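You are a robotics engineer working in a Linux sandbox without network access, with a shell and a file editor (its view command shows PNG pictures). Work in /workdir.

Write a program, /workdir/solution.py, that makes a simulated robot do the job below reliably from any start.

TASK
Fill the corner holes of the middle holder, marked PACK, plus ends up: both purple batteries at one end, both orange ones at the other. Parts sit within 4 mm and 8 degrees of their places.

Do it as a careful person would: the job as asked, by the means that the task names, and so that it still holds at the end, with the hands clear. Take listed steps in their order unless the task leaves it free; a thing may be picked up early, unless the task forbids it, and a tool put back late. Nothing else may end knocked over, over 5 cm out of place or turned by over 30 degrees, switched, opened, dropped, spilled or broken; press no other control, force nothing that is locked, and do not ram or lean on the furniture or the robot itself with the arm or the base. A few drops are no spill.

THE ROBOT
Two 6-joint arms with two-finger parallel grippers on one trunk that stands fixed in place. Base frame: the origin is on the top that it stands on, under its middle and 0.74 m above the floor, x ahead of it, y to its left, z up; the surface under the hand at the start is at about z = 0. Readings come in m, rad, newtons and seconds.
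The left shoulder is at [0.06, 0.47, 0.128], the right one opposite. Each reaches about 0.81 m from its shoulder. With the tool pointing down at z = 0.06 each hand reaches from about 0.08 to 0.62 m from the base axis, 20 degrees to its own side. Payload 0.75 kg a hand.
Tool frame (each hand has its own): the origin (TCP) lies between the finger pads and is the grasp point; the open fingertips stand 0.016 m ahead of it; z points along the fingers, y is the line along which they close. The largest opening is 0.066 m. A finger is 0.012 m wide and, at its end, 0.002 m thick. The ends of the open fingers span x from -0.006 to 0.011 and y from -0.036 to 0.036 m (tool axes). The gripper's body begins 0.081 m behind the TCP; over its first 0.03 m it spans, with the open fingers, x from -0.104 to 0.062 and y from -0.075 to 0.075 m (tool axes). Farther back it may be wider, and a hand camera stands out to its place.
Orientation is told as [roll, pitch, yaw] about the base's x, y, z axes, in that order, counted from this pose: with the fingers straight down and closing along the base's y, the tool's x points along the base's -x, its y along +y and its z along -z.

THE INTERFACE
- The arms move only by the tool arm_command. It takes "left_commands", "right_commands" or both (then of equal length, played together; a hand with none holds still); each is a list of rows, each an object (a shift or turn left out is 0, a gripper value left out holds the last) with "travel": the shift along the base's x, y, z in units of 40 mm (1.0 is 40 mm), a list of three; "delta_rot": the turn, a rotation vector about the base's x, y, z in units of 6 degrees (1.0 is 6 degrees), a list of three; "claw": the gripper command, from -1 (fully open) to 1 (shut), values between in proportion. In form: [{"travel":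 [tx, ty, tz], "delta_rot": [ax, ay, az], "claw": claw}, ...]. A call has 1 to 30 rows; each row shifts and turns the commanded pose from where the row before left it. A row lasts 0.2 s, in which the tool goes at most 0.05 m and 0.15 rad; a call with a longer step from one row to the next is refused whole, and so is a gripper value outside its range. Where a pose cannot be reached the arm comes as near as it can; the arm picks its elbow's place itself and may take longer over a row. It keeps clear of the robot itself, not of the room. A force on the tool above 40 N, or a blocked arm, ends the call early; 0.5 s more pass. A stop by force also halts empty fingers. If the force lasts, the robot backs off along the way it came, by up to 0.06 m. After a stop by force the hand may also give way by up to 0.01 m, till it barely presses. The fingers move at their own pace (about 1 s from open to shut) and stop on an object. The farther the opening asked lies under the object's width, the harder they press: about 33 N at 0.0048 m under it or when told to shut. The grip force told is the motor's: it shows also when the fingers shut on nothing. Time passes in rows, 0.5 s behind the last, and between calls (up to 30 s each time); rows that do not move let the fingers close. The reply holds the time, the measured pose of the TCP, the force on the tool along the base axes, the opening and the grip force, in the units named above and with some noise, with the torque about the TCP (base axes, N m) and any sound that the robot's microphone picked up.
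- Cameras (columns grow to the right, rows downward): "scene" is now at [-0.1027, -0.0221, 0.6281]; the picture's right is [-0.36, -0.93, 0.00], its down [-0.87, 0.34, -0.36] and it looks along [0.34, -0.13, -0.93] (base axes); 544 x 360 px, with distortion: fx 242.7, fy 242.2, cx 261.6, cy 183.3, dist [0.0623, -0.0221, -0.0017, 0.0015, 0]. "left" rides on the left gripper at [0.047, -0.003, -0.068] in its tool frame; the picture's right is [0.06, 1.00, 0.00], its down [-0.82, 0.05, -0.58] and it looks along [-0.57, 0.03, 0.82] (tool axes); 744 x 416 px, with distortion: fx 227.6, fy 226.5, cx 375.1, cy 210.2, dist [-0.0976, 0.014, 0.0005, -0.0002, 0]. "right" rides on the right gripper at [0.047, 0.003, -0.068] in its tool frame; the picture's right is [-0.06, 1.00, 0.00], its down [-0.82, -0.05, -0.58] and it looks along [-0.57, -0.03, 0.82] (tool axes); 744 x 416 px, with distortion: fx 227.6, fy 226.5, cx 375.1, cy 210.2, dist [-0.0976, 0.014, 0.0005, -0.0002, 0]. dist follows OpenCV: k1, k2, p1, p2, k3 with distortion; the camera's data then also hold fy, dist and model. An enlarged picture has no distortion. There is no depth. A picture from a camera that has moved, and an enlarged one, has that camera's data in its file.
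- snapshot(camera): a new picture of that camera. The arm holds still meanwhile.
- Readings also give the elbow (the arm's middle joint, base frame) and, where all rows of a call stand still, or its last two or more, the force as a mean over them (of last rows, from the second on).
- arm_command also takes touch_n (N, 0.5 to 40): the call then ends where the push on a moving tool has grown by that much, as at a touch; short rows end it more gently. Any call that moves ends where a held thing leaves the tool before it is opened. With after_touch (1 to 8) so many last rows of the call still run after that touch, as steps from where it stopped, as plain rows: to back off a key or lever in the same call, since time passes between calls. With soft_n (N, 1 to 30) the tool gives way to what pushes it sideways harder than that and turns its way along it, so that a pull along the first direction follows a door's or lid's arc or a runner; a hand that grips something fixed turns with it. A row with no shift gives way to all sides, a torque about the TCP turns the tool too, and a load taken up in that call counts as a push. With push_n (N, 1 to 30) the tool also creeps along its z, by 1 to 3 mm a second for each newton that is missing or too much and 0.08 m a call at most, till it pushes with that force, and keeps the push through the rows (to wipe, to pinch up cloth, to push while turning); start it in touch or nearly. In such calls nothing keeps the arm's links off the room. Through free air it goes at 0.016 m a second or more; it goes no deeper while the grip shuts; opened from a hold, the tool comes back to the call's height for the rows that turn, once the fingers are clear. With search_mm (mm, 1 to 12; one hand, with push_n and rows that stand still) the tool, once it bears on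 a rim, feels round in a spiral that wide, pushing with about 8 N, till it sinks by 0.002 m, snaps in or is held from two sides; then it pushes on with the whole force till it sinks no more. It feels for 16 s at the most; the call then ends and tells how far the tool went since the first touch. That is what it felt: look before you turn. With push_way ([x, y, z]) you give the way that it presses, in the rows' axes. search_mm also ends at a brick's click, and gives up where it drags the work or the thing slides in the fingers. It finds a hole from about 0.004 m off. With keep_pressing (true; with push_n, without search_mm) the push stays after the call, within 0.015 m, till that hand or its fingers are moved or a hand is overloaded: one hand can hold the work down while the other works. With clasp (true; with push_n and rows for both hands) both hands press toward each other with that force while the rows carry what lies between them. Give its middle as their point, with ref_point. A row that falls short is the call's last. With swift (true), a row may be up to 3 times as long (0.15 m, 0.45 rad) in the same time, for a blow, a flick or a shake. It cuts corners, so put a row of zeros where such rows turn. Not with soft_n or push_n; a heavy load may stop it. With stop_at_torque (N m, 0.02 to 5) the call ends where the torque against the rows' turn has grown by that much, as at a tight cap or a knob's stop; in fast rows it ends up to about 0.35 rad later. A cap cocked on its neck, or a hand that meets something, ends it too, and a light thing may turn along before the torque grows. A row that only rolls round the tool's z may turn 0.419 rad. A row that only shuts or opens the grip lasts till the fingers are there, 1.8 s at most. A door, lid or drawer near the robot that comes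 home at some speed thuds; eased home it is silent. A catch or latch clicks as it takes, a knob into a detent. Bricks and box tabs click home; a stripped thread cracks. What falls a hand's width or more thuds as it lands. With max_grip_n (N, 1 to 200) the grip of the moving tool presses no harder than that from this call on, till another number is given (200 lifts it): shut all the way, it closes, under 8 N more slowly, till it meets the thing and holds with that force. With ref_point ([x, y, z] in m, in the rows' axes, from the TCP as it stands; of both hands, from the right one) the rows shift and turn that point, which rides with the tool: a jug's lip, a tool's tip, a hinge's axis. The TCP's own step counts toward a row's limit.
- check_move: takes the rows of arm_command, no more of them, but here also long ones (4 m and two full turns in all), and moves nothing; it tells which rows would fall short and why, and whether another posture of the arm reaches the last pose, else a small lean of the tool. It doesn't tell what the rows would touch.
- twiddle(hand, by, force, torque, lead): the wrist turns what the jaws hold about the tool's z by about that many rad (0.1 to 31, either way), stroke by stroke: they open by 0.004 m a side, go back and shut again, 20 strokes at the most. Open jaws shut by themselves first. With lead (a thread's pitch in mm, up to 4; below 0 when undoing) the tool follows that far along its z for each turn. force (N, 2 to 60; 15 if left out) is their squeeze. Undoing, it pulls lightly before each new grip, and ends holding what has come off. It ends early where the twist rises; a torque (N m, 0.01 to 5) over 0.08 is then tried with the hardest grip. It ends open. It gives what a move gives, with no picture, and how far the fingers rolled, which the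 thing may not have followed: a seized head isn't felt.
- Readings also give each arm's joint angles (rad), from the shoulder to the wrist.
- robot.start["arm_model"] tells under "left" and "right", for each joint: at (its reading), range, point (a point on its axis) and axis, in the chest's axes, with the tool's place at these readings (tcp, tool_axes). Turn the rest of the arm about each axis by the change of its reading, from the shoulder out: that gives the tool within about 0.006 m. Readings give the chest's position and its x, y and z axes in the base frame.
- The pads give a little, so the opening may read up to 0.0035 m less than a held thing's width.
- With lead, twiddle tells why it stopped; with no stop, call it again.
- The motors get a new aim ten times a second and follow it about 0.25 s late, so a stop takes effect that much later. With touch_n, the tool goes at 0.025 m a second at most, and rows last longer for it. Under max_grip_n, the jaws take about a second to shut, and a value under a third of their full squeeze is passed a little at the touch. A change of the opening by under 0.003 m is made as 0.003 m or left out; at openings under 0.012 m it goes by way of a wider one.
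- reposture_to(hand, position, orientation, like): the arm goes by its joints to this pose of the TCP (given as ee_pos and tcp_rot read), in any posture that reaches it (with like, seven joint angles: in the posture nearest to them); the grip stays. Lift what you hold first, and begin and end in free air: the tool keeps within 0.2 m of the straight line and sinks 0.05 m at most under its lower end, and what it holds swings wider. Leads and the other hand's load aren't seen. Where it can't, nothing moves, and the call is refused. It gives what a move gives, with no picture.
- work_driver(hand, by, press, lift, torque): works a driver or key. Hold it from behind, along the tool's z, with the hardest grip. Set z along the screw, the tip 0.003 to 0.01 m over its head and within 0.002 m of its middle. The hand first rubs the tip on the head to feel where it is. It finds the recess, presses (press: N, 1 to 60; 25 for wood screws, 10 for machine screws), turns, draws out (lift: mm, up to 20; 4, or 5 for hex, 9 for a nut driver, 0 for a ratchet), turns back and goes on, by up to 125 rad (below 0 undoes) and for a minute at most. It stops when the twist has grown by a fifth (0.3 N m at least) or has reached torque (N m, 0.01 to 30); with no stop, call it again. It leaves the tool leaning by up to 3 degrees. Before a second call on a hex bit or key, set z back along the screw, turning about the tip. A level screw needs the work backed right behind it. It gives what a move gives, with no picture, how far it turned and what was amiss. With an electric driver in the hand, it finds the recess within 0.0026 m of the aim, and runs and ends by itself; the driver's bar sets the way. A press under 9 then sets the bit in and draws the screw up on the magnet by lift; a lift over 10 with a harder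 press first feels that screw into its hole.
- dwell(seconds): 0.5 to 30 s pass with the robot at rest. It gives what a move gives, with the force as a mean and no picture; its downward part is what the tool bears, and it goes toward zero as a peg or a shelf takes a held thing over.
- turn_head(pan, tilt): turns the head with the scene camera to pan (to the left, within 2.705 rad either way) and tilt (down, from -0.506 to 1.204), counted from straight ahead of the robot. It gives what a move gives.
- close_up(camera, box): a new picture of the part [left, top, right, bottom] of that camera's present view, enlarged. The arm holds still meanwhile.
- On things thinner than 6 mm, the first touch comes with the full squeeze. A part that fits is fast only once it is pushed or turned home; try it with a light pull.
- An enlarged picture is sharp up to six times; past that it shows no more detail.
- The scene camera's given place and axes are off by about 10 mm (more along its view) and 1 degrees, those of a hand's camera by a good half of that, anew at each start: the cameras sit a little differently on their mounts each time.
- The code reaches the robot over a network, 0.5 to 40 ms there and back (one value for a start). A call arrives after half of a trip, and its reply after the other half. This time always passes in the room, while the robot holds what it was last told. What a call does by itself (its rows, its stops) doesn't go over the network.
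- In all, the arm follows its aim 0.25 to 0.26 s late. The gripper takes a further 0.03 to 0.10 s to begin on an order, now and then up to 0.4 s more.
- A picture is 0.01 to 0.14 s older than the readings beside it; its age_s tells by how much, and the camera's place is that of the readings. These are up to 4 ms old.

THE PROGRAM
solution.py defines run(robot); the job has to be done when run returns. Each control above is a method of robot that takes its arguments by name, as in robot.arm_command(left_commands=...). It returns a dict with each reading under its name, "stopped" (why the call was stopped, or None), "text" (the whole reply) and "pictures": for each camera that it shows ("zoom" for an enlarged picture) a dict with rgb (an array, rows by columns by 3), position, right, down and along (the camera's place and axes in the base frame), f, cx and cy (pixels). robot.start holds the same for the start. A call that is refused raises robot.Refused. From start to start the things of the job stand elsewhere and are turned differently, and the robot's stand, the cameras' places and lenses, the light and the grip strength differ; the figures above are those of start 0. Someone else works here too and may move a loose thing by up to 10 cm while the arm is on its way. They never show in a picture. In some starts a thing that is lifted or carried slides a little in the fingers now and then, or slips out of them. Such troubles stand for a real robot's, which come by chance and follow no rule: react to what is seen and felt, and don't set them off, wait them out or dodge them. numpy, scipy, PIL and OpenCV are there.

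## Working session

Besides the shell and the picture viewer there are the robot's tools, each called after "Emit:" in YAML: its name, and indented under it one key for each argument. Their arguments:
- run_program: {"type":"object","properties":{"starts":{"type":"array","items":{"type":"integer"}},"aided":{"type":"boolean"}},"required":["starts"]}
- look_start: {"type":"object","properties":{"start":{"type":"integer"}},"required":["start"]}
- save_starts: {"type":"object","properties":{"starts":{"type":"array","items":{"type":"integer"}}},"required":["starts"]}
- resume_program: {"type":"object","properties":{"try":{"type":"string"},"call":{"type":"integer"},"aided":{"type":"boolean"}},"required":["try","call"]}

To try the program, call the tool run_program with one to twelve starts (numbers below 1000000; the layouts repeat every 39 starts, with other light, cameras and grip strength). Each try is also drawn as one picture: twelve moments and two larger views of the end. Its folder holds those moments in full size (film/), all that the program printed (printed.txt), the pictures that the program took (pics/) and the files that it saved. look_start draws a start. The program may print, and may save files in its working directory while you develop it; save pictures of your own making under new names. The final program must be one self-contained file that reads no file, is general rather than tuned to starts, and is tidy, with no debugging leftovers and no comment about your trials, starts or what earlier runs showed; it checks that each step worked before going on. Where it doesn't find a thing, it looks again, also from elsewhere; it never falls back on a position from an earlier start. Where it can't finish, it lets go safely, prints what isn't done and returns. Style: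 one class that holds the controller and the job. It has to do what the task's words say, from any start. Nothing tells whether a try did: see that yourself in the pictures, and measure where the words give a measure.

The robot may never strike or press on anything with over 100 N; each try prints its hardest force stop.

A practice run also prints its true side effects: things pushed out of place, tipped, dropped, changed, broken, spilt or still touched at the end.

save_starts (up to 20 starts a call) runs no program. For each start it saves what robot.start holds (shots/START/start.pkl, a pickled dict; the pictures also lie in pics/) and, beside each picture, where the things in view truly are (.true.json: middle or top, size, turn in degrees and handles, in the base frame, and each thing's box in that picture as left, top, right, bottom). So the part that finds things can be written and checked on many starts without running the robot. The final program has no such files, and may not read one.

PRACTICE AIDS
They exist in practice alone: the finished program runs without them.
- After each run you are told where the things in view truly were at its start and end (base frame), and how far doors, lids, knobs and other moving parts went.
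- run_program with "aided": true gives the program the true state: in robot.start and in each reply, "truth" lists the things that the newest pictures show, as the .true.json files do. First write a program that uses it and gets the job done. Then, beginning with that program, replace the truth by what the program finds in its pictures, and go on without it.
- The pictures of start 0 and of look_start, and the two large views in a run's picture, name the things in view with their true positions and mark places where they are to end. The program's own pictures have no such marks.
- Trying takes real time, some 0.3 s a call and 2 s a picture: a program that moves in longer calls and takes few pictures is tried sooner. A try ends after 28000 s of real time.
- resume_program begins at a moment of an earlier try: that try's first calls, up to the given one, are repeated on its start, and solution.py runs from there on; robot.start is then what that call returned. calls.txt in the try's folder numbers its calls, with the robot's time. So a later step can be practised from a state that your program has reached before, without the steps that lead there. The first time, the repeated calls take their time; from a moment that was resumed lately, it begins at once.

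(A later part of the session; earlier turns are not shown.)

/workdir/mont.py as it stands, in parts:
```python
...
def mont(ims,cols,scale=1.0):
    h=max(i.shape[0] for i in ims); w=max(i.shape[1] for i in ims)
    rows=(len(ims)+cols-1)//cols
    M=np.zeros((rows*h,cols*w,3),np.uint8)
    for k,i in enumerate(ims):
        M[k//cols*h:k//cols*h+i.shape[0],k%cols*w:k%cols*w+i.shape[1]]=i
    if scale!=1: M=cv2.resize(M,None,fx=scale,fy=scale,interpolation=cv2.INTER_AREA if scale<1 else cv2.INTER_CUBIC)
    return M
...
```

```bash
cd /workdir && cat src/25_arm.py src/30_control.py
```

```text
# ---------------------------------------------------------------- arm kinematics

WRIST_BEND = 4


def arm_chain(model, chest):
    """The six turning joints of an arm, in the base frame."""
    used = [k for k, axis in enumerate(model["axis"]) if any(axis)]
    at, limits, points, axes = (np.array(model[key], float)[used] for key in ("at", "range", "point", "axis"))
    return SimpleNamespace(used=used, at=at, range=limits, points=points + chest, axes=unit(axes),
                           tcp=np.array(model["tcp"]) + chest,
                           tool=Rotation.from_matrix(np.transpose(model["tool_axes"])).as_matrix())


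def forward(arm, joints):
    """Place and axes of the tool, and its Jacobian."""
    rotation, shift, axes, points = np.eye(3), np.zeros(3), [], []
    for axis, point, angle in zip(arm.axes, arm.points, joints - arm.at):
        axes.append(rotation @ axis)
        points.append(rotation @ point + shift)
        step = turn(axis * angle)
        shift, rotation = shift + rotation @ (point - step @ point), rotation @ step
    place = rotation @ arm.tcp + shift
    return place, rotation @ arm.tool, np.c_[np.cross(axes, place - np.array(points)), axes].T


def inverse(arm, place, axes, joints):
    """The joint angles near `joints` that give this pose, or None if there are none."""
    for _ in range(60):
        now, now_axes, jacobian = forward(arm, joints)
        error = np.r_[place - now, rotvec_of(axes @ now_axes.T)]
        if abs(error).max() < 1e-6:
            return joints
        step = np.linalg.solve(jacobian.T @ jacobian + 1e-7 * np.eye(6), jacobian.T @ error)
        joints = joints + step * min(1.0, 0.3 / abs(step).max())
    return None


def tool_axes(yaw, tilt=0.0):
    """Fingers down, the camera looking along yaw; tilt swings the fingertips that way."""
    return turn(yaw * UP) @ turn([0.0, -tilt, 0.0]) @ FINGERS_DOWN


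def between(start, end, step, angle_step):
    """Poses along the straight way from one pose to another, the last included."""
    shift, spin = end[0] - start[0], rotvec_of(end[1] @ start[1].T)
    count = max(1, int(np.ceil(max(np.linalg.norm(shift) / step, np.linalg.norm(spin) / angle_step))))
    return [(start[0] + shift * k / count, turn(spin * k / count) @ start[1]) for k in range(1, count + 1)]


def through(stops):
    """Poses at a travelling pace along straight ways from stop to stop."""
    return [pose for start, end in zip(stops, stops[1:]) for pose in between(start, end, 0.03, 0.12)]


def rows_through(poses):
    """The command rows that lead from the first of these poses through the others."""
    return [{"travel": ((end[0] - start[0]) / 0.04).tolist(),
             "delta_rot": (np.degrees(rotvec_of(end[1] @ start[1].T)) / 6).tolist()}
            for start, end in zip(poses, poses[1:])]


# ---------------------------------------------------------------- room to move

def new_grip(opening, yaw=0.0, tilt=0.0, along=0.0, width=2 * RADIUS):
    """A way to take a battery: how the open hand stands, where along it, and how wide it is there."""
    return SimpleNamespace(opening=opening, yaw=yaw, tilt=tilt, along=along, width=width)


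def finger_points(opening):
    """Points on the tapering fingers, in the tool frame."""
    return np.array([[x, side * (opening / 2 + y), TIP_AHEAD - back]
                     for back in np.arange(0.0, 0.07, 0.006) for side in (-1, 1)
                     for x in np.linspace(-0.005 - 0.348 * back, 0.005 + 0.21 * back, 3)
                     for y in np.linspace(0.0, 0.002 + 0.436 * back, 3)])


def body_points():
    """Points on the gripper's body and its camera, in the tool frame."""
    half = np.array([[0.062, 0.025], [0.03, 0.075], [-0.03, 0.075], [-0.104, 0.03]])
    rim = chain(np.vstack([half, half[::-1] * [1, -1], half[:1]]), 0.02)[:, 0]
    return np.array([[x, y, z] for z in (-0.081, -0.115, -0.15) for x, y in np.vstack([rim, rim / 2])]
                    + [[0.047, 0.0, -0.063]])


BODY_POINTS = body_points()


def gap_to_rod(points, start, end, radius):
    along = np.clip((points - start) @ (end - start) / np.sum((end - start) ** 2), 0, 1)
    return np.linalg.norm(points - start - along[:, None] * (end - start), axis=1).min() - radius


def gap_to_posts(points, places, radius, top):
    aside = np.linalg.norm(points[:, None, :2] - np.reshape(places, (-1, 2)), axis=2).min(1, initial=1.0)
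    return np.hypot(np.maximum(aside - radius, 0), np.maximum(points[:, 2] - top, 0)).min()


def gap_to_holder(points, holder):
    local = base_to_holder(holder, points)
    return np.linalg.norm(np.maximum(np.c_[abs(local[:, :2]) - TOP_HALF, local[:, 2] - TOP], 0), axis=1).min()


def gap_to_trunk(points):
    """The distance to the mast, its foot and the two shoulders."""
    shoulders = [[0.06, 0.47], [0.06, -0.47]]
    return min(gap_to_rod(points, np.array([0.008, 0.0, 0.0]), np.array([-0.11, 0.0, 0.4]), 0.032),
               gap_to_posts(points, [0.0, 0.0], 0.053, 0.025),
               gap_to_posts(points, shoulders, 0.1, 0.022),
               gap_to_posts(points, shoulders, 0.055, 0.15))


# ---------------------------------------------------------------- the robot

class BatteryPacker:
    """Controls the two arms and does the job. A step that did not work raises RuntimeError."""

    ROUNDS = 30
    OPEN = 0.066
    STRADDLE = 0.032
    LOOSE = 0.025
    GRIP_HEIGHT = 0.038
    HOVER = 0.14
    SLANTING = new_grip(STRADDLE, tilt=np.radians(45), along=0.003)
    LEAN = np.radians(14)
    TWIST = np.radians(10)
    PLAY = np.array([0.002, 0.011, 0.004, 0.003, 0.003, 0.002])

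    def __init__(self, robot):
        self.robot = robot
        self.reading = robot.start
        self.lenses = robot.start["pictures"]
        self.gains = {name: np.ones(3, np.float32) for name in self.lenses}
        self.hands = [self.new_hand(name) for name in ("left", "right")]
        self.holders, self.batteries, self.clutter = [], [], np.zeros((0, 2))
        self.pack = None
        self.wanted = {}
        self.filled, self.doubted = set(), set()
        self.tried = []
        self.done = False

    # ------------------------------------------------------------ readings

    def new_hand(self, name):
        arm = arm_chain(self.reading["arm_model"][name], np.array(self.reading["chest position"]))
        picture = self.lenses[name]
        mount = (arm.tool.T @ (picture["position"] - arm.tcp), camera_axes(picture) @ arm.tool)
        return SimpleNamespace(name=name, side=1 if name == "left" else -1, arm=arm, shoulder=arm.points[0][:2],
                               joints=arm.at, aim=arm.at, slack=np.zeros(6), read=(arm.tcp, arm.tool),
                               given_mount=mount, mount=mount, calibrated=False,
                               lean=np.eye(3), offset=np.zeros(3), usual=(np.eye(3), np.zeros(3)), held=None)

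    @staticmethod
    def note_pose(hand, place, axes):
        hand.read = (place, axes)
        joints = inverse(hand.arm, place, axes, hand.joints)
        hand.joints = hand.joints if joints is None else joints

    def note(self, reply):
        self.reading = reply
        for hand in self.hands:
            hand.joints = np.array(reply[hand.name + "_joint angles"])[hand.arm.used]
            axes = Rotation.from_euler("xyz", reply[hand.name + "_tcp_rot"]).as_matrix() @ FINGERS_DOWN
            self.note_pose(hand, np.array(reply[hand.name + "_ee_pos"]), axes)

    @staticmethod
    def pose(hand):
        """Where the tool is believed to be: its reading, put right by what its camera saw."""
        return hand.read[0] + hand.offset, hand.lean @ hand.read[1]

    def opening(self, hand):
        return self.reading[hand.name + "_gripper_width"]

    def carried(self, hand):
        """The held battery in the base frame."""
        place, axes = self.pose(hand)
        return new_battery(hand.held.colour, place + axes @ hand.held.foot, axes @ hand.held.axis)

    # ------------------------------------------------------------ moving

    @staticmethod
    def joints_for(hand, pose, near):
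        joints = inverse(hand.arm, pose[0] - hand.offset, hand.lean.T @ pose[1], near)
        if joints is None or abs(joints - near).max() > 0.7:
            return None
        return joints if np.all((joints > hand.arm.range[:, 0]) & (joints < hand.arm.range[:, 1])) else None

    def send(self, hand, aims):
        """Command these joint angles one after the other."""
        poses = [forward(hand.arm, hand.aim)[:2]]
        for aim in aims:
            poses += between(poses[-1], forward(hand.arm, aim)[:2], 0.048, 0.145)
        rows, hand.aim = rows_through(poses), aims[-1]
        for first in range(0, len(rows), 30):
            self.note(self.robot.arm_command(**{hand.name + "_commands": rows[first:first + 30]}))
            if self.reading["stopped"]:
                hand.aim, hand.slack = hand.joints, np.zeros(6)
                raise RuntimeError(f"the {hand.name} arm was stopped: {self.reading['stopped']}")
        if hand.held and self.opening(hand) < RADIUS:
            raise RuntimeError(f"the {hand.held.colour} battery slipped out of the fingers")

    def follow(self, hand, poses):
        """Go through these poses, leading each joint by the play that its friction causes."""
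        expected, goal, slack = hand.joints, hand.joints, hand.slack
        sag, aims = hand.aim - hand.slack - hand.joints, []
        for pose in poses:
            goal = self.joints_for(hand, pose, goal)
            if goal is None:
                raise RuntimeError(f"the {hand.name} hand cannot reach {pose[0].round(3)}")
            turning = abs(goal - expected) > 0.0012
            slack = np.where(turning, np.sign(goal - expected) * self.PLAY, slack)
            expected = np.where(turning, goal, expected)
            aims.append(expected + sag + slack)
        hand.slack = slack
        self.send(hand, aims)

    def move(self, hand, place, axes=None, step=0.02):
        now = self.pose(hand)
        self.follow(hand, between(now, (np.asarray(place), now[1] if axes is None else axes), step, 0.08))

    def rise(self, hand, height, step=0.01):
        self.move(hand, self.pose(hand)[0] + height * UP, step=step)

    def steer(self, hand, shift, spin=(0.0, 0.0, 0.0), step=0.002):
        """Shift the held battery's foot, and turn the battery about it."""
        axes = turn(spin) @ self.pose(hand)[1]
        self.move(hand, self.carried(hand).foot + shift - axes @ hand.held.foot, axes, step)

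    def nudge(self, hand, shift, twist=0.0):
        """Shift the held battery's foot sideways by the wrist alone, which has little friction."""
        place, axes, jacobian = forward(hand.arm, hand.joints)
        at_foot = jacobian[:3] + np.cross(jacobian[3:].T, axes @ hand.held.foot).T
        change = np.zeros(6)
        change[3:5] = np.linalg.lstsq(at_foot[:2, 3:5], shift[:2], rcond=0.1)[0]
        slack = np.where(abs(change) > 0.001, np.sign(change) * self.PLAY, hand.slack)
        change, hand.slack = change + slack - hand.slack, slack
        rolls = twist * np.array([1, -1, 1, -1, 0] if twist else [0])
        self.send(hand, [hand.aim + change * min(1.0, (k + 1) / 2 if twist else 1.0) + np.r_[np.zeros(5), roll]
                         for k, roll in enumerate(rolls)])

    def lower_to_touch(self, hand, most):
        """Sink in small steps until the hand feels the table or comes no lower, then take the push off."""
        free_lead, stalled, pushes = hand.aim - hand.joints, 0, []
        for _ in range(int(most / 0.002)):
            height = hand.read[0][2]
            self.rise(hand, -0.003)
            push = self.reading[hand.name + "_ft_force"][2]
            stalled = stalled + 1 if height - hand.read[0][2] < 0.0012 else 0
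            if stalled == 3 or (len(pushes) > 1 and push > np.median(pushes) + 4.5):
                return self.send(hand, [hand.joints + free_lead])
            pushes.append(push)
        raise RuntimeError("found nothing to set the battery on")

    def set_grip(self, hand, opening):
        claw = float(np.clip(1 - 2 * opening / self.OPEN, -1, 1))
        for _ in range(3):
            self.note(self.robot.arm_command(**{hand.name + "_commands": [{"claw": claw}]}))
            if abs(self.opening(hand) - opening) < 0.004 or self.reading[hand.name + "_grip_force"] > 8:
                return

    # ------------------------------------------------------------ finding ways

    @staticmethod
    def stretch(hand, place):
        return np.linalg.norm(place[:2] - hand.shoulder)

    def drawn_in(self, hand, place):
        """The place, drawn toward the shoulder if a hand that points down could not get there."""
        most = np.sqrt(0.585 ** 2 - (place[2] + 0.07) ** 2)
        share = min(1.0, most / self.stretch(hand, place))
        return np.r_[hand.shoulder + (place[:2] - hand.shoulder) * share, place[2]]

    def room(self, pose, opening):
        """How far a hand at this pose stays from the trunk and from everything on the table."""
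        body = pose[0] + BODY_POINTS @ pose[1].T
        points = np.vstack([body, pose[0] + finger_points(opening) @ pose[1].T])
        return min([gap_to_trunk(points), gap_to_posts(body, self.clutter, 0.015, 0.08), body[:, 2].min() - 0.005]
                   + [gap_to_holder(points, holder) for holder in self.holders]
                   + [gap_to_rod(points, *ends_of(battery), RADIUS) for battery in self.batteries + self.seated()])

    def is_passable(self, hand, stops):
        """Whether the arm can go straight from stop to stop: wrist bent, clear of its limits and of the trunk."""
        stops = [self.pose(hand)] + stops
        poses, joints = through(stops), hand.joints
        for pose in poses:
            joints = self.joints_for(hand, pose, joints)
            if joints is None or joints[WRIST_BEND] < min(0.2, hand.joints[WRIST_BEND] - 0.02):
                return False
        if np.any((joints < hand.arm.range[:, 0] + 0.15) | (joints > hand.arm.range[:, 1] - 0.15)):
            return False
        gaps = [gap_to_trunk(place + BODY_POINTS @ axes.T) for place, axes in stops[:1] + poses]
        if min(gaps) < min(0.02, gaps[0], gaps[-1]) - 0.002:
            return False
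        return "short" not in self.robot.check_move(**{hand.name + "_commands": rows_through(stops)})["text"]

    def travel(self, hand, pose, then=()):
        """Go to a pose over the tops of all things, if a way leads there and on through `then`."""
        here = self.pose(hand)
        points = np.vstack([BODY_POINTS, [TIP_AHEAD * UP], *([ends_of(hand.held)] if hand.held else [])])
        tops = [ends_of(battery)[:, 2].max() for battery in self.batteries] + [FLOOR + LENGTH]
        hanging = max(-(points @ axes[2]).min() for axes in (here[1], pose[1], FINGERS_DOWN))
        safe = max(tops) + 0.025 + hanging
        start, end = (self.drawn_in(hand, np.r_[place[:2], max(place[2], safe)]) for place in (here[0], pose[0]))
        out, back = (np.r_[max(place[0], 0.2), place[1:]] for place in (start, end))
        middle = (out + back) / 2
        untwisted = middle, tool_axes(bearing(middle[:2] - hand.shoulder))
        for detour in ([], [untwisted], [(out, here[1]), untwisted, (back, pose[1])]):
            stops = [(start, here[1]), *detour, (end, pose[1]), pose]
            if self.is_passable(hand, stops + list(then)):
                self.follow(hand, through([here] + stops))
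                return True
        return False

    def hover(self, hand, place, yaw):
        """Bring the tool to a place, pointing down and turned as near to this yaw as can be."""
        place = self.drawn_in(hand, np.asarray(place))
        turns = (tool_axes(yaw + off) for off in np.radians([0, 30, -30, 60, -60, 90, -90, 135, -135]))
        return any(gap_to_trunk(place + BODY_POINTS @ axes.T) > 0.02 and self.travel(hand, (place, axes))
                   for axes in turns)

    def unwind(self, hand, place):
        """Go by the joints to a place, pointing down, from a posture that no straight way leads out of."""
        here = self.pose(hand)[0]
        if here[2] < 0.15:
            self.move(hand, self.drawn_in(hand, np.r_[here[:2], 0.17]))
        like = np.zeros(7)
        like[hand.arm.used] = inverse(hand.arm, place, FINGERS_DOWN, hand.arm.at)
        self.note(self.robot.reposture_to(hand=hand.name, position=place.tolist(), orientation=[0.0, 0.0, 0.0],
                                          like=like.tolist()))
        arrived = np.linalg.norm(hand.read[0] - place) < 0.03
        hand.aim = inverse(hand.arm, place, FINGERS_DOWN, hand.joints) if arrived else hand.joints
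        hand.slack = np.zeros(6)

    def park(self, hand):
        place = np.array([0.33, 0.45 * hand.side, 0.22])
        if np.linalg.norm(self.pose(hand)[0] - place) > 0.04 and not self.hover(hand, place, 0.0):
            self.unwind(hand, place)

    # ------------------------------------------------------------ looking

    def box_round(self, camera, rays):
        """The part of a camera's picture that holds these directions (camera axes)."""
        lens = self.lenses[camera]
        xy = np.clip(rays[:, :2] / np.maximum(rays[:, 2:], 0.02), -2.0, 2.0)
        square = np.minimum((xy ** 2).sum(1, keepdims=True), 4.0)
        k1, k2 = lens.get("dist", (0.0, 0.0))[:2]
        where = xy * (1 + k1 * square + k2 * square ** 2) * lens["f"] + [lens["cx"], lens["cy"]]
        size = np.array(lens["rgb"].shape[1::-1])
        half = size * np.clip((np.ptp(where, axis=0) / size).max(), 1 / 6, 1) / 2
        middle = np.clip((where.min(0) + where.max(0)) / 2, half, size - half)
        return np.rint(np.r_[middle - half, middle + half]).astype(int).tolist()

    def picture(self, camera, box):
        shot = self.robot.close_up(camera=camera, box=box)["pictures"]["zoom"]
        return SimpleNamespace(rgb=shot["rgb"].astype(np.float32) * self.gains[camera], f=shot["f"],
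                               centre=np.array([shot["cx"], shot["cy"]]), eye=np.array(shot["position"]),
                               axes=camera_axes(shot))

    def look(self, hand, points, margin):
        """A close picture of these points (base frame) and a margin round them."""
        place, axes = self.pose(hand)
        rays = ((np.atleast_2d(points) - place) @ axes - hand.mount[0]) @ hand.mount[1].T
        corners = margin * np.array([[1, 1, 0], [-1, -1, 0]])
        view = self.picture(hand.name, self.box_round(hand.name, (rays[:, None] + corners).reshape(-1, 3)))
        axes = view.axes.T @ hand.given_mount[1]
        self.note_pose(hand, view.eye - axes @ hand.given_mount[0], axes)
        return self.placed(hand, view)

    def placed(self, hand, view):
        """A hand camera's view from where the tool is now believed to be."""
        place, axes = self.pose(hand)
        return SimpleNamespace(**{**vars(view), "eye": place + axes @ hand.mount[0], "axes": hand.mount[1] @ axes.T})

    @staticmethod
    def from_tool(hand, view):
        """A hand camera's view, told in the tool frame."""
        return SimpleNamespace(**{**vars(view), "eye": hand.mount[0], "axes": hand.mount[1]})

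    def adopt(self, hand, found):
        """Take over the lean and height that a fit has told; the thing keeps its place by the tool."""
        axes = found.view.axes.T @ hand.mount[1]
        place = found.view.eye - axes @ hand.mount[0]
        shift = np.r_[(self.pose(hand)[0] - place)[:2], 0.0]
        lean, offset = axes @ hand.read[1].T, place + shift - hand.read[0]
        if np.linalg.norm(rotvec_of(lean)) > 0.22 or abs(offset[2]) > 0.028:
            raise RuntimeError(f"the {hand.name} camera's view does not agree with the arm's readings")
        hand.lean, hand.offset = lean, offset
        found.view = moved(found.view, shift=shift)
        if hasattr(found, "xy"):
            found.xy = found.xy + shift[:2]
        else:
            found.foot = found.foot + shift
        return found

    def balance(self, camera, view):
        """Set a camera's colour gains from a view that shows mostly table."""
        colours = view.rgb.reshape(-1, 3)[::7]
        red, blue = colours[:, 0], colours[:, 2]
        table = colours[(red > 1.2 * blue) & (red > 0.5 * np.median(red))]
        change = np.float32(TABLE_RGB / np.median(table, axis=0))
        self.gains[camera] = self.gains[camera] * change
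        view.rgb *= change

    def calibrate(self, hand):
        """Find the hand camera's true place from the open fingertips, with the table behind them."""
        self.set_grip(hand, self.OPEN)
        for x, y in ((0.27, 0.12), (0.22, 0.22), (0.33, 0.03), (0.2, 0.08)):
            if self.hover(hand, [x, y * hand.side, 0.16], 0.0):
                place, axes = self.pose(hand)
                tips = finger_outline(self.opening(hand))[:, 0]
                view = self.from_tool(hand, self.look(hand, place + tips @ axes.T, 0.02))
                self.balance(hand.name, view)
                spin, shift, share = fit_mount(view, self.opening(hand))
                if share > 0.88:
                    hand.mount, hand.calibrated = (view.eye + shift, view.axes @ spin.T), True
                    return
        raise RuntimeError(f"the {hand.name} camera does not show the fingertips clearly")
```

Emit:
run_program:
  starts: [27340,31200,31240,31280,31320,31360,31400,31440,31480,31520,31560,31600]

```text
start 27340: the program ran to its end; ended at 213 s after 235 calls; force stops 0; side effects: none; picture: runs/044_start27340/film.png
truly, at the start (base frame, m): purple battery middle [0.111, 0.032, 0.056], turned -70.0 degrees; purple battery middle [0.167, -0.052, 0.025], turned 3.0 degrees; orange battery middle [-0.003, 0.125, 0.025], turned 59.0 degrees; orange battery middle [0.243, 0.128, 0.025], turned 77.0 degrees; pack holder middle [0.11, 0.05, 0.015], turned -90.0 degrees; small stock bin middle [0.5, 0.33, 0.035], turned -93.0 degrees; lithium rack middle [0.11, 0.31, 0.015], turned -90.0 degrees; small stock bin middle [0.5, 0.47, 0.035], turned -88.0 degrees; alkaline rack middle [0.11, -0.21, 0.015], turned -90.0 degrees
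truly, at the end (base frame, m): purple battery middle [0.126, 0.021, 0.028], turned -65.0 degrees; purple battery middle [0.095, 0.021, 0.028], turned -8.0 degrees; orange battery middle [0.093, 0.08, 0.028], turned 82.0 degrees; orange battery middle [0.123, 0.082, 0.028], turned 82.0 degrees; small stock bin middle [0.5, 0.47, 0.035], turned -88.0 degrees; small stock bin middle [0.5, 0.33, 0.035], turned -93.0 degrees; lithium rack middle [0.11, 0.31, 0.015], turned -90.0 degrees; alkaline rack middle [0.11, -0.21, 0.015], turned -90.0 degrees
Done: all four corner holes of PACK hold their batteries, plus ends up.

start 31200: the program ran to its end; ended at 245 s after 270 calls; force stops 0; side effects: none; picture: runs/044_start31200/film.png
truly, at the start (base frame, m): purple battery middle [0.111, 0.032, 0.056], turned -70.0 degrees; purple battery middle [0.169, -0.264, 0.007], turned -119.0 degrees; orange battery middle [0.228, 0.146, 0.025], turned 41.0 degrees; orange battery middle [0.005, 0.11, 0.025], turned 47.0 degrees; small stock bin middle [0.5, 0.33, 0.035], turned -93.0 degrees; alkaline rack middle [0.131, -0.196, 0.015], turned -120.0 degrees; lithium rack middle [0.11, 0.31, 0.015], turned -90.0 degrees; pack holder middle [0.11, 0.05, 0.015], turned -90.0 degrees; small stock bin middle [0.5, 0.47, 0.035], turned -88.0 degrees
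truly, at the end (base frame, m): purple battery middle [0.118, 0.022, 0.028], turned -72.0 degrees; purple battery middle [0.087, 0.023, 0.028], turned 72.0 degrees; orange battery middle [0.118, 0.082, 0.028], turned 42.0 degrees; orange battery middle [0.088, 0.082, 0.028], turned 12.0 degrees; small stock bin middle [0.5, 0.47, 0.035], turned -88.0 degrees; small stock bin middle [0.5, 0.33, 0.035], turned -93.0 degrees; lithium rack middle [0.11, 0.31, 0.015], turned -90.0 degrees; alkaline rack middle [0.131, -0.196, 0.015], turned -120.0 degrees
Done: all four corner holes of PACK hold their batteries, plus ends up.

start 31240: the program ran to its end; ended at 198 s after 221 calls; force stops 0; side effects: none; picture: runs/044_start31240/film.png
truly, at the start (base frame, m): purple battery middle [0.111, 0.032, 0.056], turned -70.0 degrees; purple battery middle [0.167, -0.052, 0.025], turned 3.0 degrees; orange battery middle [-0.003, 0.125, 0.025], turned 59.0 degrees; orange battery middle [0.243, 0.128, 0.025], turned 77.0 degrees; small stock bin middle [0.5, 0.47, 0.035], turned -88.0 degrees; small stock bin middle [0.5, 0.33, 0.035], turned -93.0 degrees; lithium rack middle [0.11, 0.31, 0.015], turned -90.0 degrees; alkaline rack middle [0.11, -0.21, 0.015], turned -90.0 degrees
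truly, at the end (base frame, m): purple battery middle [0.124, 0.021, 0.028], turned -62.0 degrees; purple battery middle [0.093, 0.021, 0.028], turned -2.0 degrees; orange battery middle [0.093, 0.081, 0.028], turned 64.0 degrees; orange battery middle [0.123, 0.081, 0.028], turned 81.0 degrees; small stock bin middle [0.5, 0.47, 0.035], turned -88.0 degrees; small stock bin middle [0.5, 0.33, 0.035], turned -93.0 degrees; lithium rack middle [0.11, 0.31, 0.015], turned -90.0 degrees; alkaline rack middle [0.11, -0.21, 0.015], turned -90.0 degrees
Done: all four corner holes of PACK hold their batteries, plus ends up.

start 31280: the program ran to its end; ended at 204 s after 221 calls; force stops 0; side effects: none; picture: runs/044_start31280/film.png
truly, at the start (base frame, m): purple battery middle [0.111, -0.068, 0.056], turned -70.0 degrees; purple battery middle [0.211, -0.139, 0.025], turned -169.0 degrees; orange battery middle [0.219, -0.086, 0.025], turned -1.0 degrees; orange battery middle [0.205, 0.045, 0.025], turned 176.0 degrees; pack holder middle [0.11, -0.05, 0.015], turned -90.0 degrees; alkaline rack middle [0.11, -0.31, 0.015], turned -90.0 degrees; lithium rack middle [0.11, 0.21, 0.015], turned -90.0 degrees; small stock bin middle [0.5, 0.23, 0.035], turned -93.0 degrees
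truly, at the end (base frame, m): purple battery middle [0.124, -0.083, 0.028], turned -70.0 degrees; purple battery middle [0.094, -0.082, 0.028], turned 145.0 degrees; orange battery middle [0.125, -0.022, 0.028], turned -9.0 degrees; orange battery middle [0.095, -0.023, 0.028], turned 171.0 degrees; small stock bin middle [0.5, 0.37, 0.035], turned -88.0 degrees; alkaline rack middle [0.11, -0.31, 0.015], turned -90.0 degrees; small stock bin middle [0.5, 0.23, 0.035], turned -93.0 degrees; lithium rack middle [0.11, 0.21, 0.015], turned -90.0 degrees
Done: all four corner holes of PACK hold their batteries, plus ends up.

start 31320: the program ran to its end; ended at 208 s after 229 calls; force stops 0; side effects: none; picture: runs/044_start31320/film.png
truly, at the start (base frame, m): purple battery middle [0.111, -0.068, 0.056], turned -70.0 degrees; purple battery middle [0.181, -0.036, 0.025], turned -151.0 degrees; orange battery middle [0.058, 0.13, 0.025], turned 99.0 degrees; orange battery middle [0.248, 0.055, 0.025], turned 149.0 degrees; small stock bin middle [0.5, 0.23, 0.035], turned -93.0 degrees; small stock bin middle [0.5, 0.37, 0.035], turned -88.0 degrees; pack holder middle [0.11, -0.05, 0.015], turned -90.0 degrees; lithium rack middle [0.11, 0.21, 0.015], turned -90.0 degrees; alkaline rack middle [0.11, -0.31, 0.015], turned -90.0 degrees
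truly, at the end (base frame, m): purple battery middle [0.129, -0.08, 0.028], turned -73.0 degrees; purple battery middle [0.098, -0.08, 0.028], turned -154.0 degrees; orange battery middle [0.097, -0.02, 0.028], turned 119.0 degrees; orange battery middle [0.127, -0.02, 0.028], turned 154.0 degrees; small stock bin middle [0.5, 0.37, 0.035], turned -88.0 degrees; alkaline rack middle [0.11, -0.31, 0.015], turned -90.0 degrees; small stock bin middle [0.5, 0.23, 0.035], turned -93.0 degrees; lithium rack middle [0.11, 0.21, 0.015], turned -90.0 degrees
Done: all four corner holes of PACK hold their batteries, plus ends up.

start 31360: the program ran to its end; ended at 217 s after 243 calls; force stops 0; side effects: none; picture: runs/044_start31360/film.png
truly, at the start (base frame, m): purple battery middle [0.111, -0.068, 0.056], turned -70.0 degrees; purple battery middle [0.01, -0.19, 0.025], turned 35.0 degrees; orange battery middle [0.089, 0.112, 0.025], turned -171.0 degrees; orange battery middle [0.091, 0.3, 0.025], turned 8.0 degrees; small stock bin middle [0.5, 0.37, 0.035], turned -88.0 degrees; small stock bin middle [0.5, 0.23, 0.035], turned -93.0 degrees; pack holder middle [0.11, -0.05, 0.015], turned -90.0 degrees; lithium rack middle [0.11, 0.21, 0.015], turned -90.0 degrees; alkaline rack middle [0.11, -0.31, 0.015], turned -90.0 degrees
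truly, at the end (base frame, m): purple battery middle [0.131, -0.078, 0.028], turned -77.0 degrees; purple battery middle [0.101, -0.077, 0.028], turned 29.0 degrees; orange battery middle [0.102, -0.018, 0.028], turned -172.0 degrees; orange battery middle [0.132, -0.017, 0.028], turned 6.0 degrees; small stock bin middle [0.5, 0.37, 0.035], turned -88.0 degrees; alkaline rack middle [0.11, -0.31, 0.015], turned -90.0 degrees; small stock bin middle [0.5, 0.23, 0.035], turned -93.0 degrees; lithium rack middle [0.11, 0.21, 0.015], turned -90.0 degrees
Done: all four corner holes of PACK hold their batteries, plus ends up.

start 31400: the program ran to its end; ended at 214 s after 235 calls; force stops 0; side effects: none; picture: runs/044_start31400/film.png
truly, at the start (base frame, m): purple battery middle [0.111, -0.068, 0.056], turned -70.0 degrees; purple battery middle [0.031, -0.143, 0.025], turned -96.0 degrees; orange battery middle [0.122, 0.313, 0.025], turned 141.0 degrees; orange battery middle [0.211, 0.277, 0.028], turned -174.0 degrees; small stock bin middle [0.5, 0.37, 0.035], turned -88.0 degrees; lithium rack middle [0.229, 0.225, 0.015], turned -52.0 degrees; small stock bin middle [0.5, 0.23, 0.035], turned -93.0 degrees; alkaline rack middle [0.11, -0.31, 0.015], turned -90.0 degrees
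truly, at the end (base frame, m): purple battery middle [0.118, -0.077, 0.028], turned -69.0 degrees; purple battery middle [0.088, -0.077, 0.028], turned -96.0 degrees; orange battery middle [0.116, -0.016, 0.028], turned 139.0 degrees; orange battery middle [0.086, -0.018, 0.028], turned -114.0 degrees; small stock bin middle [0.5, 0.37, 0.035], turned -88.0 degrees; lithium rack middle [0.229, 0.225, 0.015], turned -52.0 degrees; alkaline rack middle [0.11, -0.31, 0.015], turned -90.0 degrees; small stock bin middle [0.5, 0.23, 0.035], turned -93.0 degrees
Done: all four corner holes of PACK hold their batteries, plus ends up.

start 31440: the program ran to its end; ended at 246 s after 278 calls; force stops 0; side effects: none; picture: runs/044_start31440/film.png
truly, at the start (base frame, m): purple battery middle [0.111, -0.068, 0.056], turned -70.0 degrees; purple battery middle [0.006, -0.145, 0.025], turned 55.0 degrees; orange battery middle [0.031, 0.158, 0.025], turned -132.0 degrees; orange battery middle [0.025, -0.083, 0.025], turned 13.0 degrees; small stock bin middle [0.5, 0.37, 0.035], turned -88.0 degrees; small stock bin middle [0.5, 0.23, 0.035], turned -93.0 degrees; alkaline rack middle [0.11, -0.31, 0.015], turned -90.0 degrees
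truly, at the end (base frame, m): purple battery middle [0.127, -0.083, 0.028], turned -64.0 degrees; purple battery middle [0.097, -0.083, 0.028], turned 54.0 degrees; orange battery middle [0.126, -0.022, 0.028], turned -134.0 degrees; orange battery middle [0.097, -0.022, 0.028], turned 50.0 degrees; small stock bin middle [0.5, 0.37, 0.035], turned -88.0 degrees; alkaline rack middle [0.11, -0.31, 0.015], turned -90.0 degrees; small stock bin middle [0.5, 0.23, 0.035], turned -93.0 degrees; lithium rack middle [0.11, 0.21, 0.015], turned -90.0 degrees
Done: all four corner holes of PACK hold their batteries, plus ends up.

start 31480: the program ran to its end; ended at 210 s after 229 calls; force stops 0; side effects: none; picture: runs/044_start31480/film.png
truly, at the start (base frame, m): purple battery middle [0.111, -0.018, 0.056], turned -70.0 degrees; purple battery middle [0.196, -0.105, 0.025], turned -155.0 degrees; orange battery middle [0.014, 0.237, 0.025], turned -115.0 degrees; orange battery middle [0.182, 0.159, 0.025], turned -113.0 degrees; small stock bin middle [0.5, 0.28, 0.035], turned -93.0 degrees; lithium rack middle [0.11, 0.26, 0.015], turned -90.0 degrees; small stock bin middle [0.5, 0.42, 0.035], turned -88.0 degrees; alkaline rack middle [0.11, -0.26, 0.015], turned -90.0 degrees; pack holder middle [0.11, 0.0, 0.015], turned -90.0 degrees
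truly, at the end (base frame, m): purple battery middle [0.122, -0.029, 0.028], turned -62.0 degrees; purple battery middle [0.091, -0.029, 0.028], turned -152.0 degrees; orange battery middle [0.09, 0.03, 0.028], turned -115.0 degrees; orange battery middle [0.119, 0.031, 0.028], turned -113.0 degrees; small stock bin middle [0.5, 0.42, 0.035], turned -88.0 degrees; small stock bin middle [0.5, 0.28, 0.035], turned -93.0 degrees; lithium rack middle [0.11, 0.26, 0.015], turned -90.0 degrees; alkaline rack middle [0.11, -0.26, 0.015], turned -90.0 degrees
Done: all four corner holes of PACK hold their batteries, plus ends up.

start 31520: the program ran to its end; ended at 207 s after 223 calls; force stops 0; side effects: none; picture: runs/044_start31520/film.png
truly, at the start (base frame, m): purple battery middle [0.111, 0.032, 0.056], turned -70.0 degrees; purple battery middle [0.029, -0.269, 0.025], turned 46.0 degrees; orange battery middle [0.037, 0.13, 0.025], turned -106.0 degrees; orange battery middle [0.208, 0.134, 0.025], turned -142.0 degrees; small stock bin middle [0.5, 0.33, 0.035], turned -93.0 degrees; lithium rack middle [0.11, 0.31, 0.015], turned -90.0 degrees; pack holder middle [0.11, 0.05, 0.015], turned -90.0 degrees; small stock bin middle [0.5, 0.47, 0.035], turned -88.0 degrees; alkaline rack middle [0.11, -0.21, 0.015], turned -90.0 degrees
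truly, at the end (base frame, m): purple battery middle [0.129, 0.023, 0.028], turned -67.0 degrees; purple battery middle [0.099, 0.024, 0.028], turned 44.0 degrees; orange battery middle [0.1, 0.083, 0.028], turned -101.0 degrees; orange battery middle [0.13, 0.083, 0.028], turned -136.0 degrees; small stock bin middle [0.5, 0.47, 0.035], turned -88.0 degrees; small stock bin middle [0.5, 0.33, 0.035], turned -93.0 degrees; lithium rack middle [0.11, 0.31, 0.015], turned -90.0 degrees; alkaline rack middle [0.11, -0.21, 0.015], turned -90.0 degrees
Done: all four corner holes of PACK hold their batteries, plus ends up.

start 31560: the program ran to its end; ended at 206 s after 223 calls; force stops 0; side effects: none; picture: runs/044_start31560/film.png
truly, at the start (base frame, m): purple battery middle [0.111, 0.032, 0.056], turned -70.0 degrees; purple battery middle [0.189, -0.18, 0.025], turned 122.0 degrees; orange battery middle [0.104, 0.213, 0.025], turned -50.0 degrees; orange battery middle [0.008, 0.234, 0.025], turned -7.0 degrees; small stock bin middle [0.5, 0.47, 0.035], turned -88.0 degrees; small stock bin middle [0.5, 0.33, 0.035], turned -93.0 degrees; lithium rack middle [0.11, 0.31, 0.015], turned -90.0 degrees; alkaline rack middle [0.11, -0.21, 0.015], turned -90.0 degrees
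truly, at the end (base frame, m): purple battery middle [0.118, 0.021, 0.028], turned -70.0 degrees; purple battery middle [0.088, 0.021, 0.028], turned 116.0 degrees; orange battery middle [0.117, 0.081, 0.028], turned -50.0 degrees; orange battery middle [0.088, 0.08, 0.028], turned -8.0 degrees; small stock bin middle [0.5, 0.47, 0.035], turned -88.0 degrees; small stock bin middle [0.5, 0.33, 0.035], turned -93.0 degrees; lithium rack middle [0.11, 0.31, 0.015], turned -90.0 degrees; alkaline rack middle [0.11, -0.21, 0.015], turned -90.0 degrees
Done: all four corner holes of PACK hold their batteries, plus ends up.

start 31600: the program ran to its end; ended at 207 s after 225 calls; force stops 0; side effects: none; picture: runs/044_start31600/film.png
truly, at the start (base frame, m): purple battery middle [0.111, -0.068, 0.056], turned -70.0 degrees; purple battery middle [0.248, -0.064, 0.025], turned 3.0 degrees; orange battery middle [0.167, 0.128, 0.025], turned -79.0 degrees; orange battery middle [0.159, 0.09, 0.025], turned 176.0 degrees; small stock bin middle [0.5, 0.23, 0.035], turned -93.0 degrees; pack holder middle [0.11, -0.05, 0.015], turned -90.0 degrees; lithium rack middle [0.11, 0.21, 0.015], turned -90.0 degrees; small stock bin middle [0.5, 0.37, 0.035], turned -88.0 degrees; alkaline rack middle [0.11, -0.31, 0.015], turned -90.0 degrees
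truly, at the end (base frame, m): purple battery middle [0.115, -0.079, 0.028], turned -59.0 degrees; purple battery middle [0.085, -0.08, 0.028], turned 10.0 degrees; orange battery middle [0.084, -0.02, 0.028], turned -78.0 degrees; orange battery middle [0.114, -0.019, 0.028], turned 100.0 degrees; small stock bin middle [0.5, 0.37, 0.035], turned -88.0 degrees; alkaline rack middle [0.11, -0.31, 0.015], turned -90.0 degrees; small stock bin middle [0.5, 0.23, 0.035], turned -93.0 degrees; lithium rack middle [0.11, 0.21, 0.015], turned -90.0 degrees
Done: all four corner holes of PACK hold their batteries, plus ends up.
```

View /workdir/runs/044_start31440/film.png

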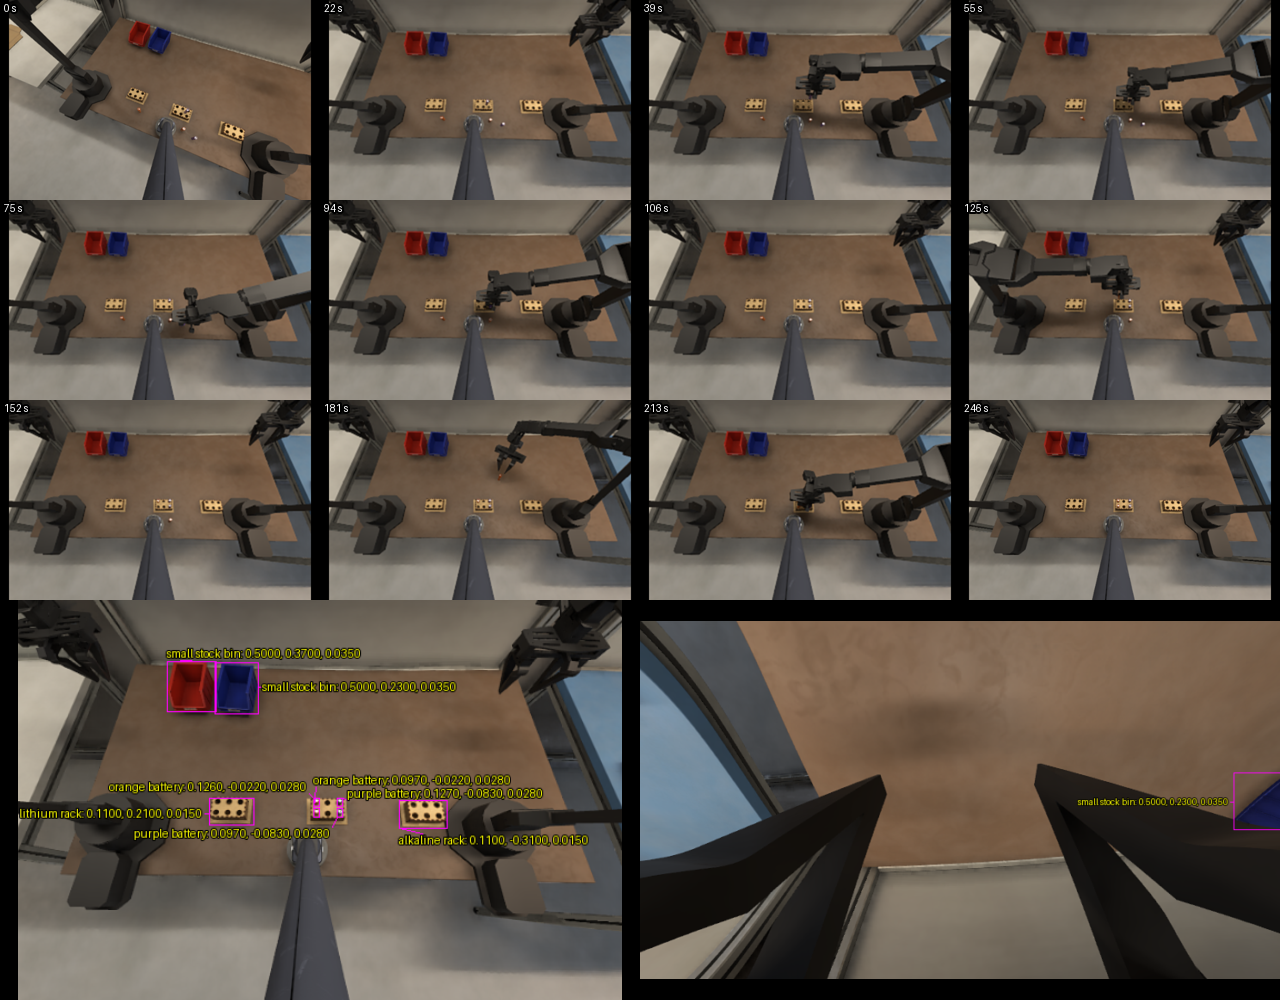

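```bash
cd /workdir; cat runs/044_start*/printed.txt | sort | uniq -c; ls runs/044_start31440 runs/044_start31440/film; ls runs/044_start31440/pics | tail -6; cat mont.py
```

```text
     12 Done: all four corner holes of PACK hold their batteries, plus ends up.
runs/044_start31440:
calls.txt
film
film.png
pics
printed.txt
solution.py

runs/044_start31440/film:
00_0s.png
01_22s.png
02_39s.png
03_55s.png
04_75s.png
05_94s.png
06_106s.png
07_125s.png
08_152s.png
09_181s.png
10_213s.png
11_246s.png
305_zoom.json
305_zoom.png
306_zoom.json
306_zoom.png
307_zoom.json
307_zoom.png
import sys,cv2,numpy as np
def mont(ims,cols,scale=1.0):
    h=max(i.shape[0] for i in ims); w=max(i.shape[1] for i in ims)
    rows=(len(ims)+cols-1)//cols
    M=np.zeros((rows*h,cols*w,3),np.uint8)
    for k,i in enumerate(ims):
        M[k//cols*h:k//cols*h+i.shape[0],k%cols*w:k%cols*w+i.shape[1]]=i
    if scale!=1: M=cv2.resize(M,None,fx=scale,fy=scale,interpolation=cv2.INTER_AREA if scale<1 else cv2.INTER_CUBIC)
    return M
if __name__=='__main__':
    out,cols,scale=sys.argv[1],int(sys.argv[2]),float(sys.argv[3])
    cv2.imwrite(out,mont([cv2.imread(f) for f in sys.argv[4:]],cols,scale))
```

```bash
cd /workdir && cat > dev/endviews.sh <<'E'
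#!/bin/bash
# montage of the last close-up of each try of a run
files=""; for d in runs/$1_start*; do files="$files $(ls $d/pics/*_zoom.png | sort -V | tail -1)"; done
python3 mont.py /tmp/end.png 3 0.7 $files; echo $files
E
chmod +x dev/endviews.sh; dev/endviews.sh 044
```

```text
runs/044_start27340/pics/261_zoom.png runs/044_start31200/pics/298_zoom.png runs/044_start31240/pics/245_zoom.png runs/044_start31280/pics/246_zoom.png runs/044_start31320/pics/255_zoom.png runs/044_start31360/pics/270_zoom.png runs/044_start31400/pics/261_zoom.png runs/044_start31440/pics/307_zoom.png runs/044_start31480/pics/255_zoom.png runs/044_start31520/pics/248_zoom.png runs/044_start31560/pics/250_zoom.png runs/044_start31600/pics/251_zoom.png
```

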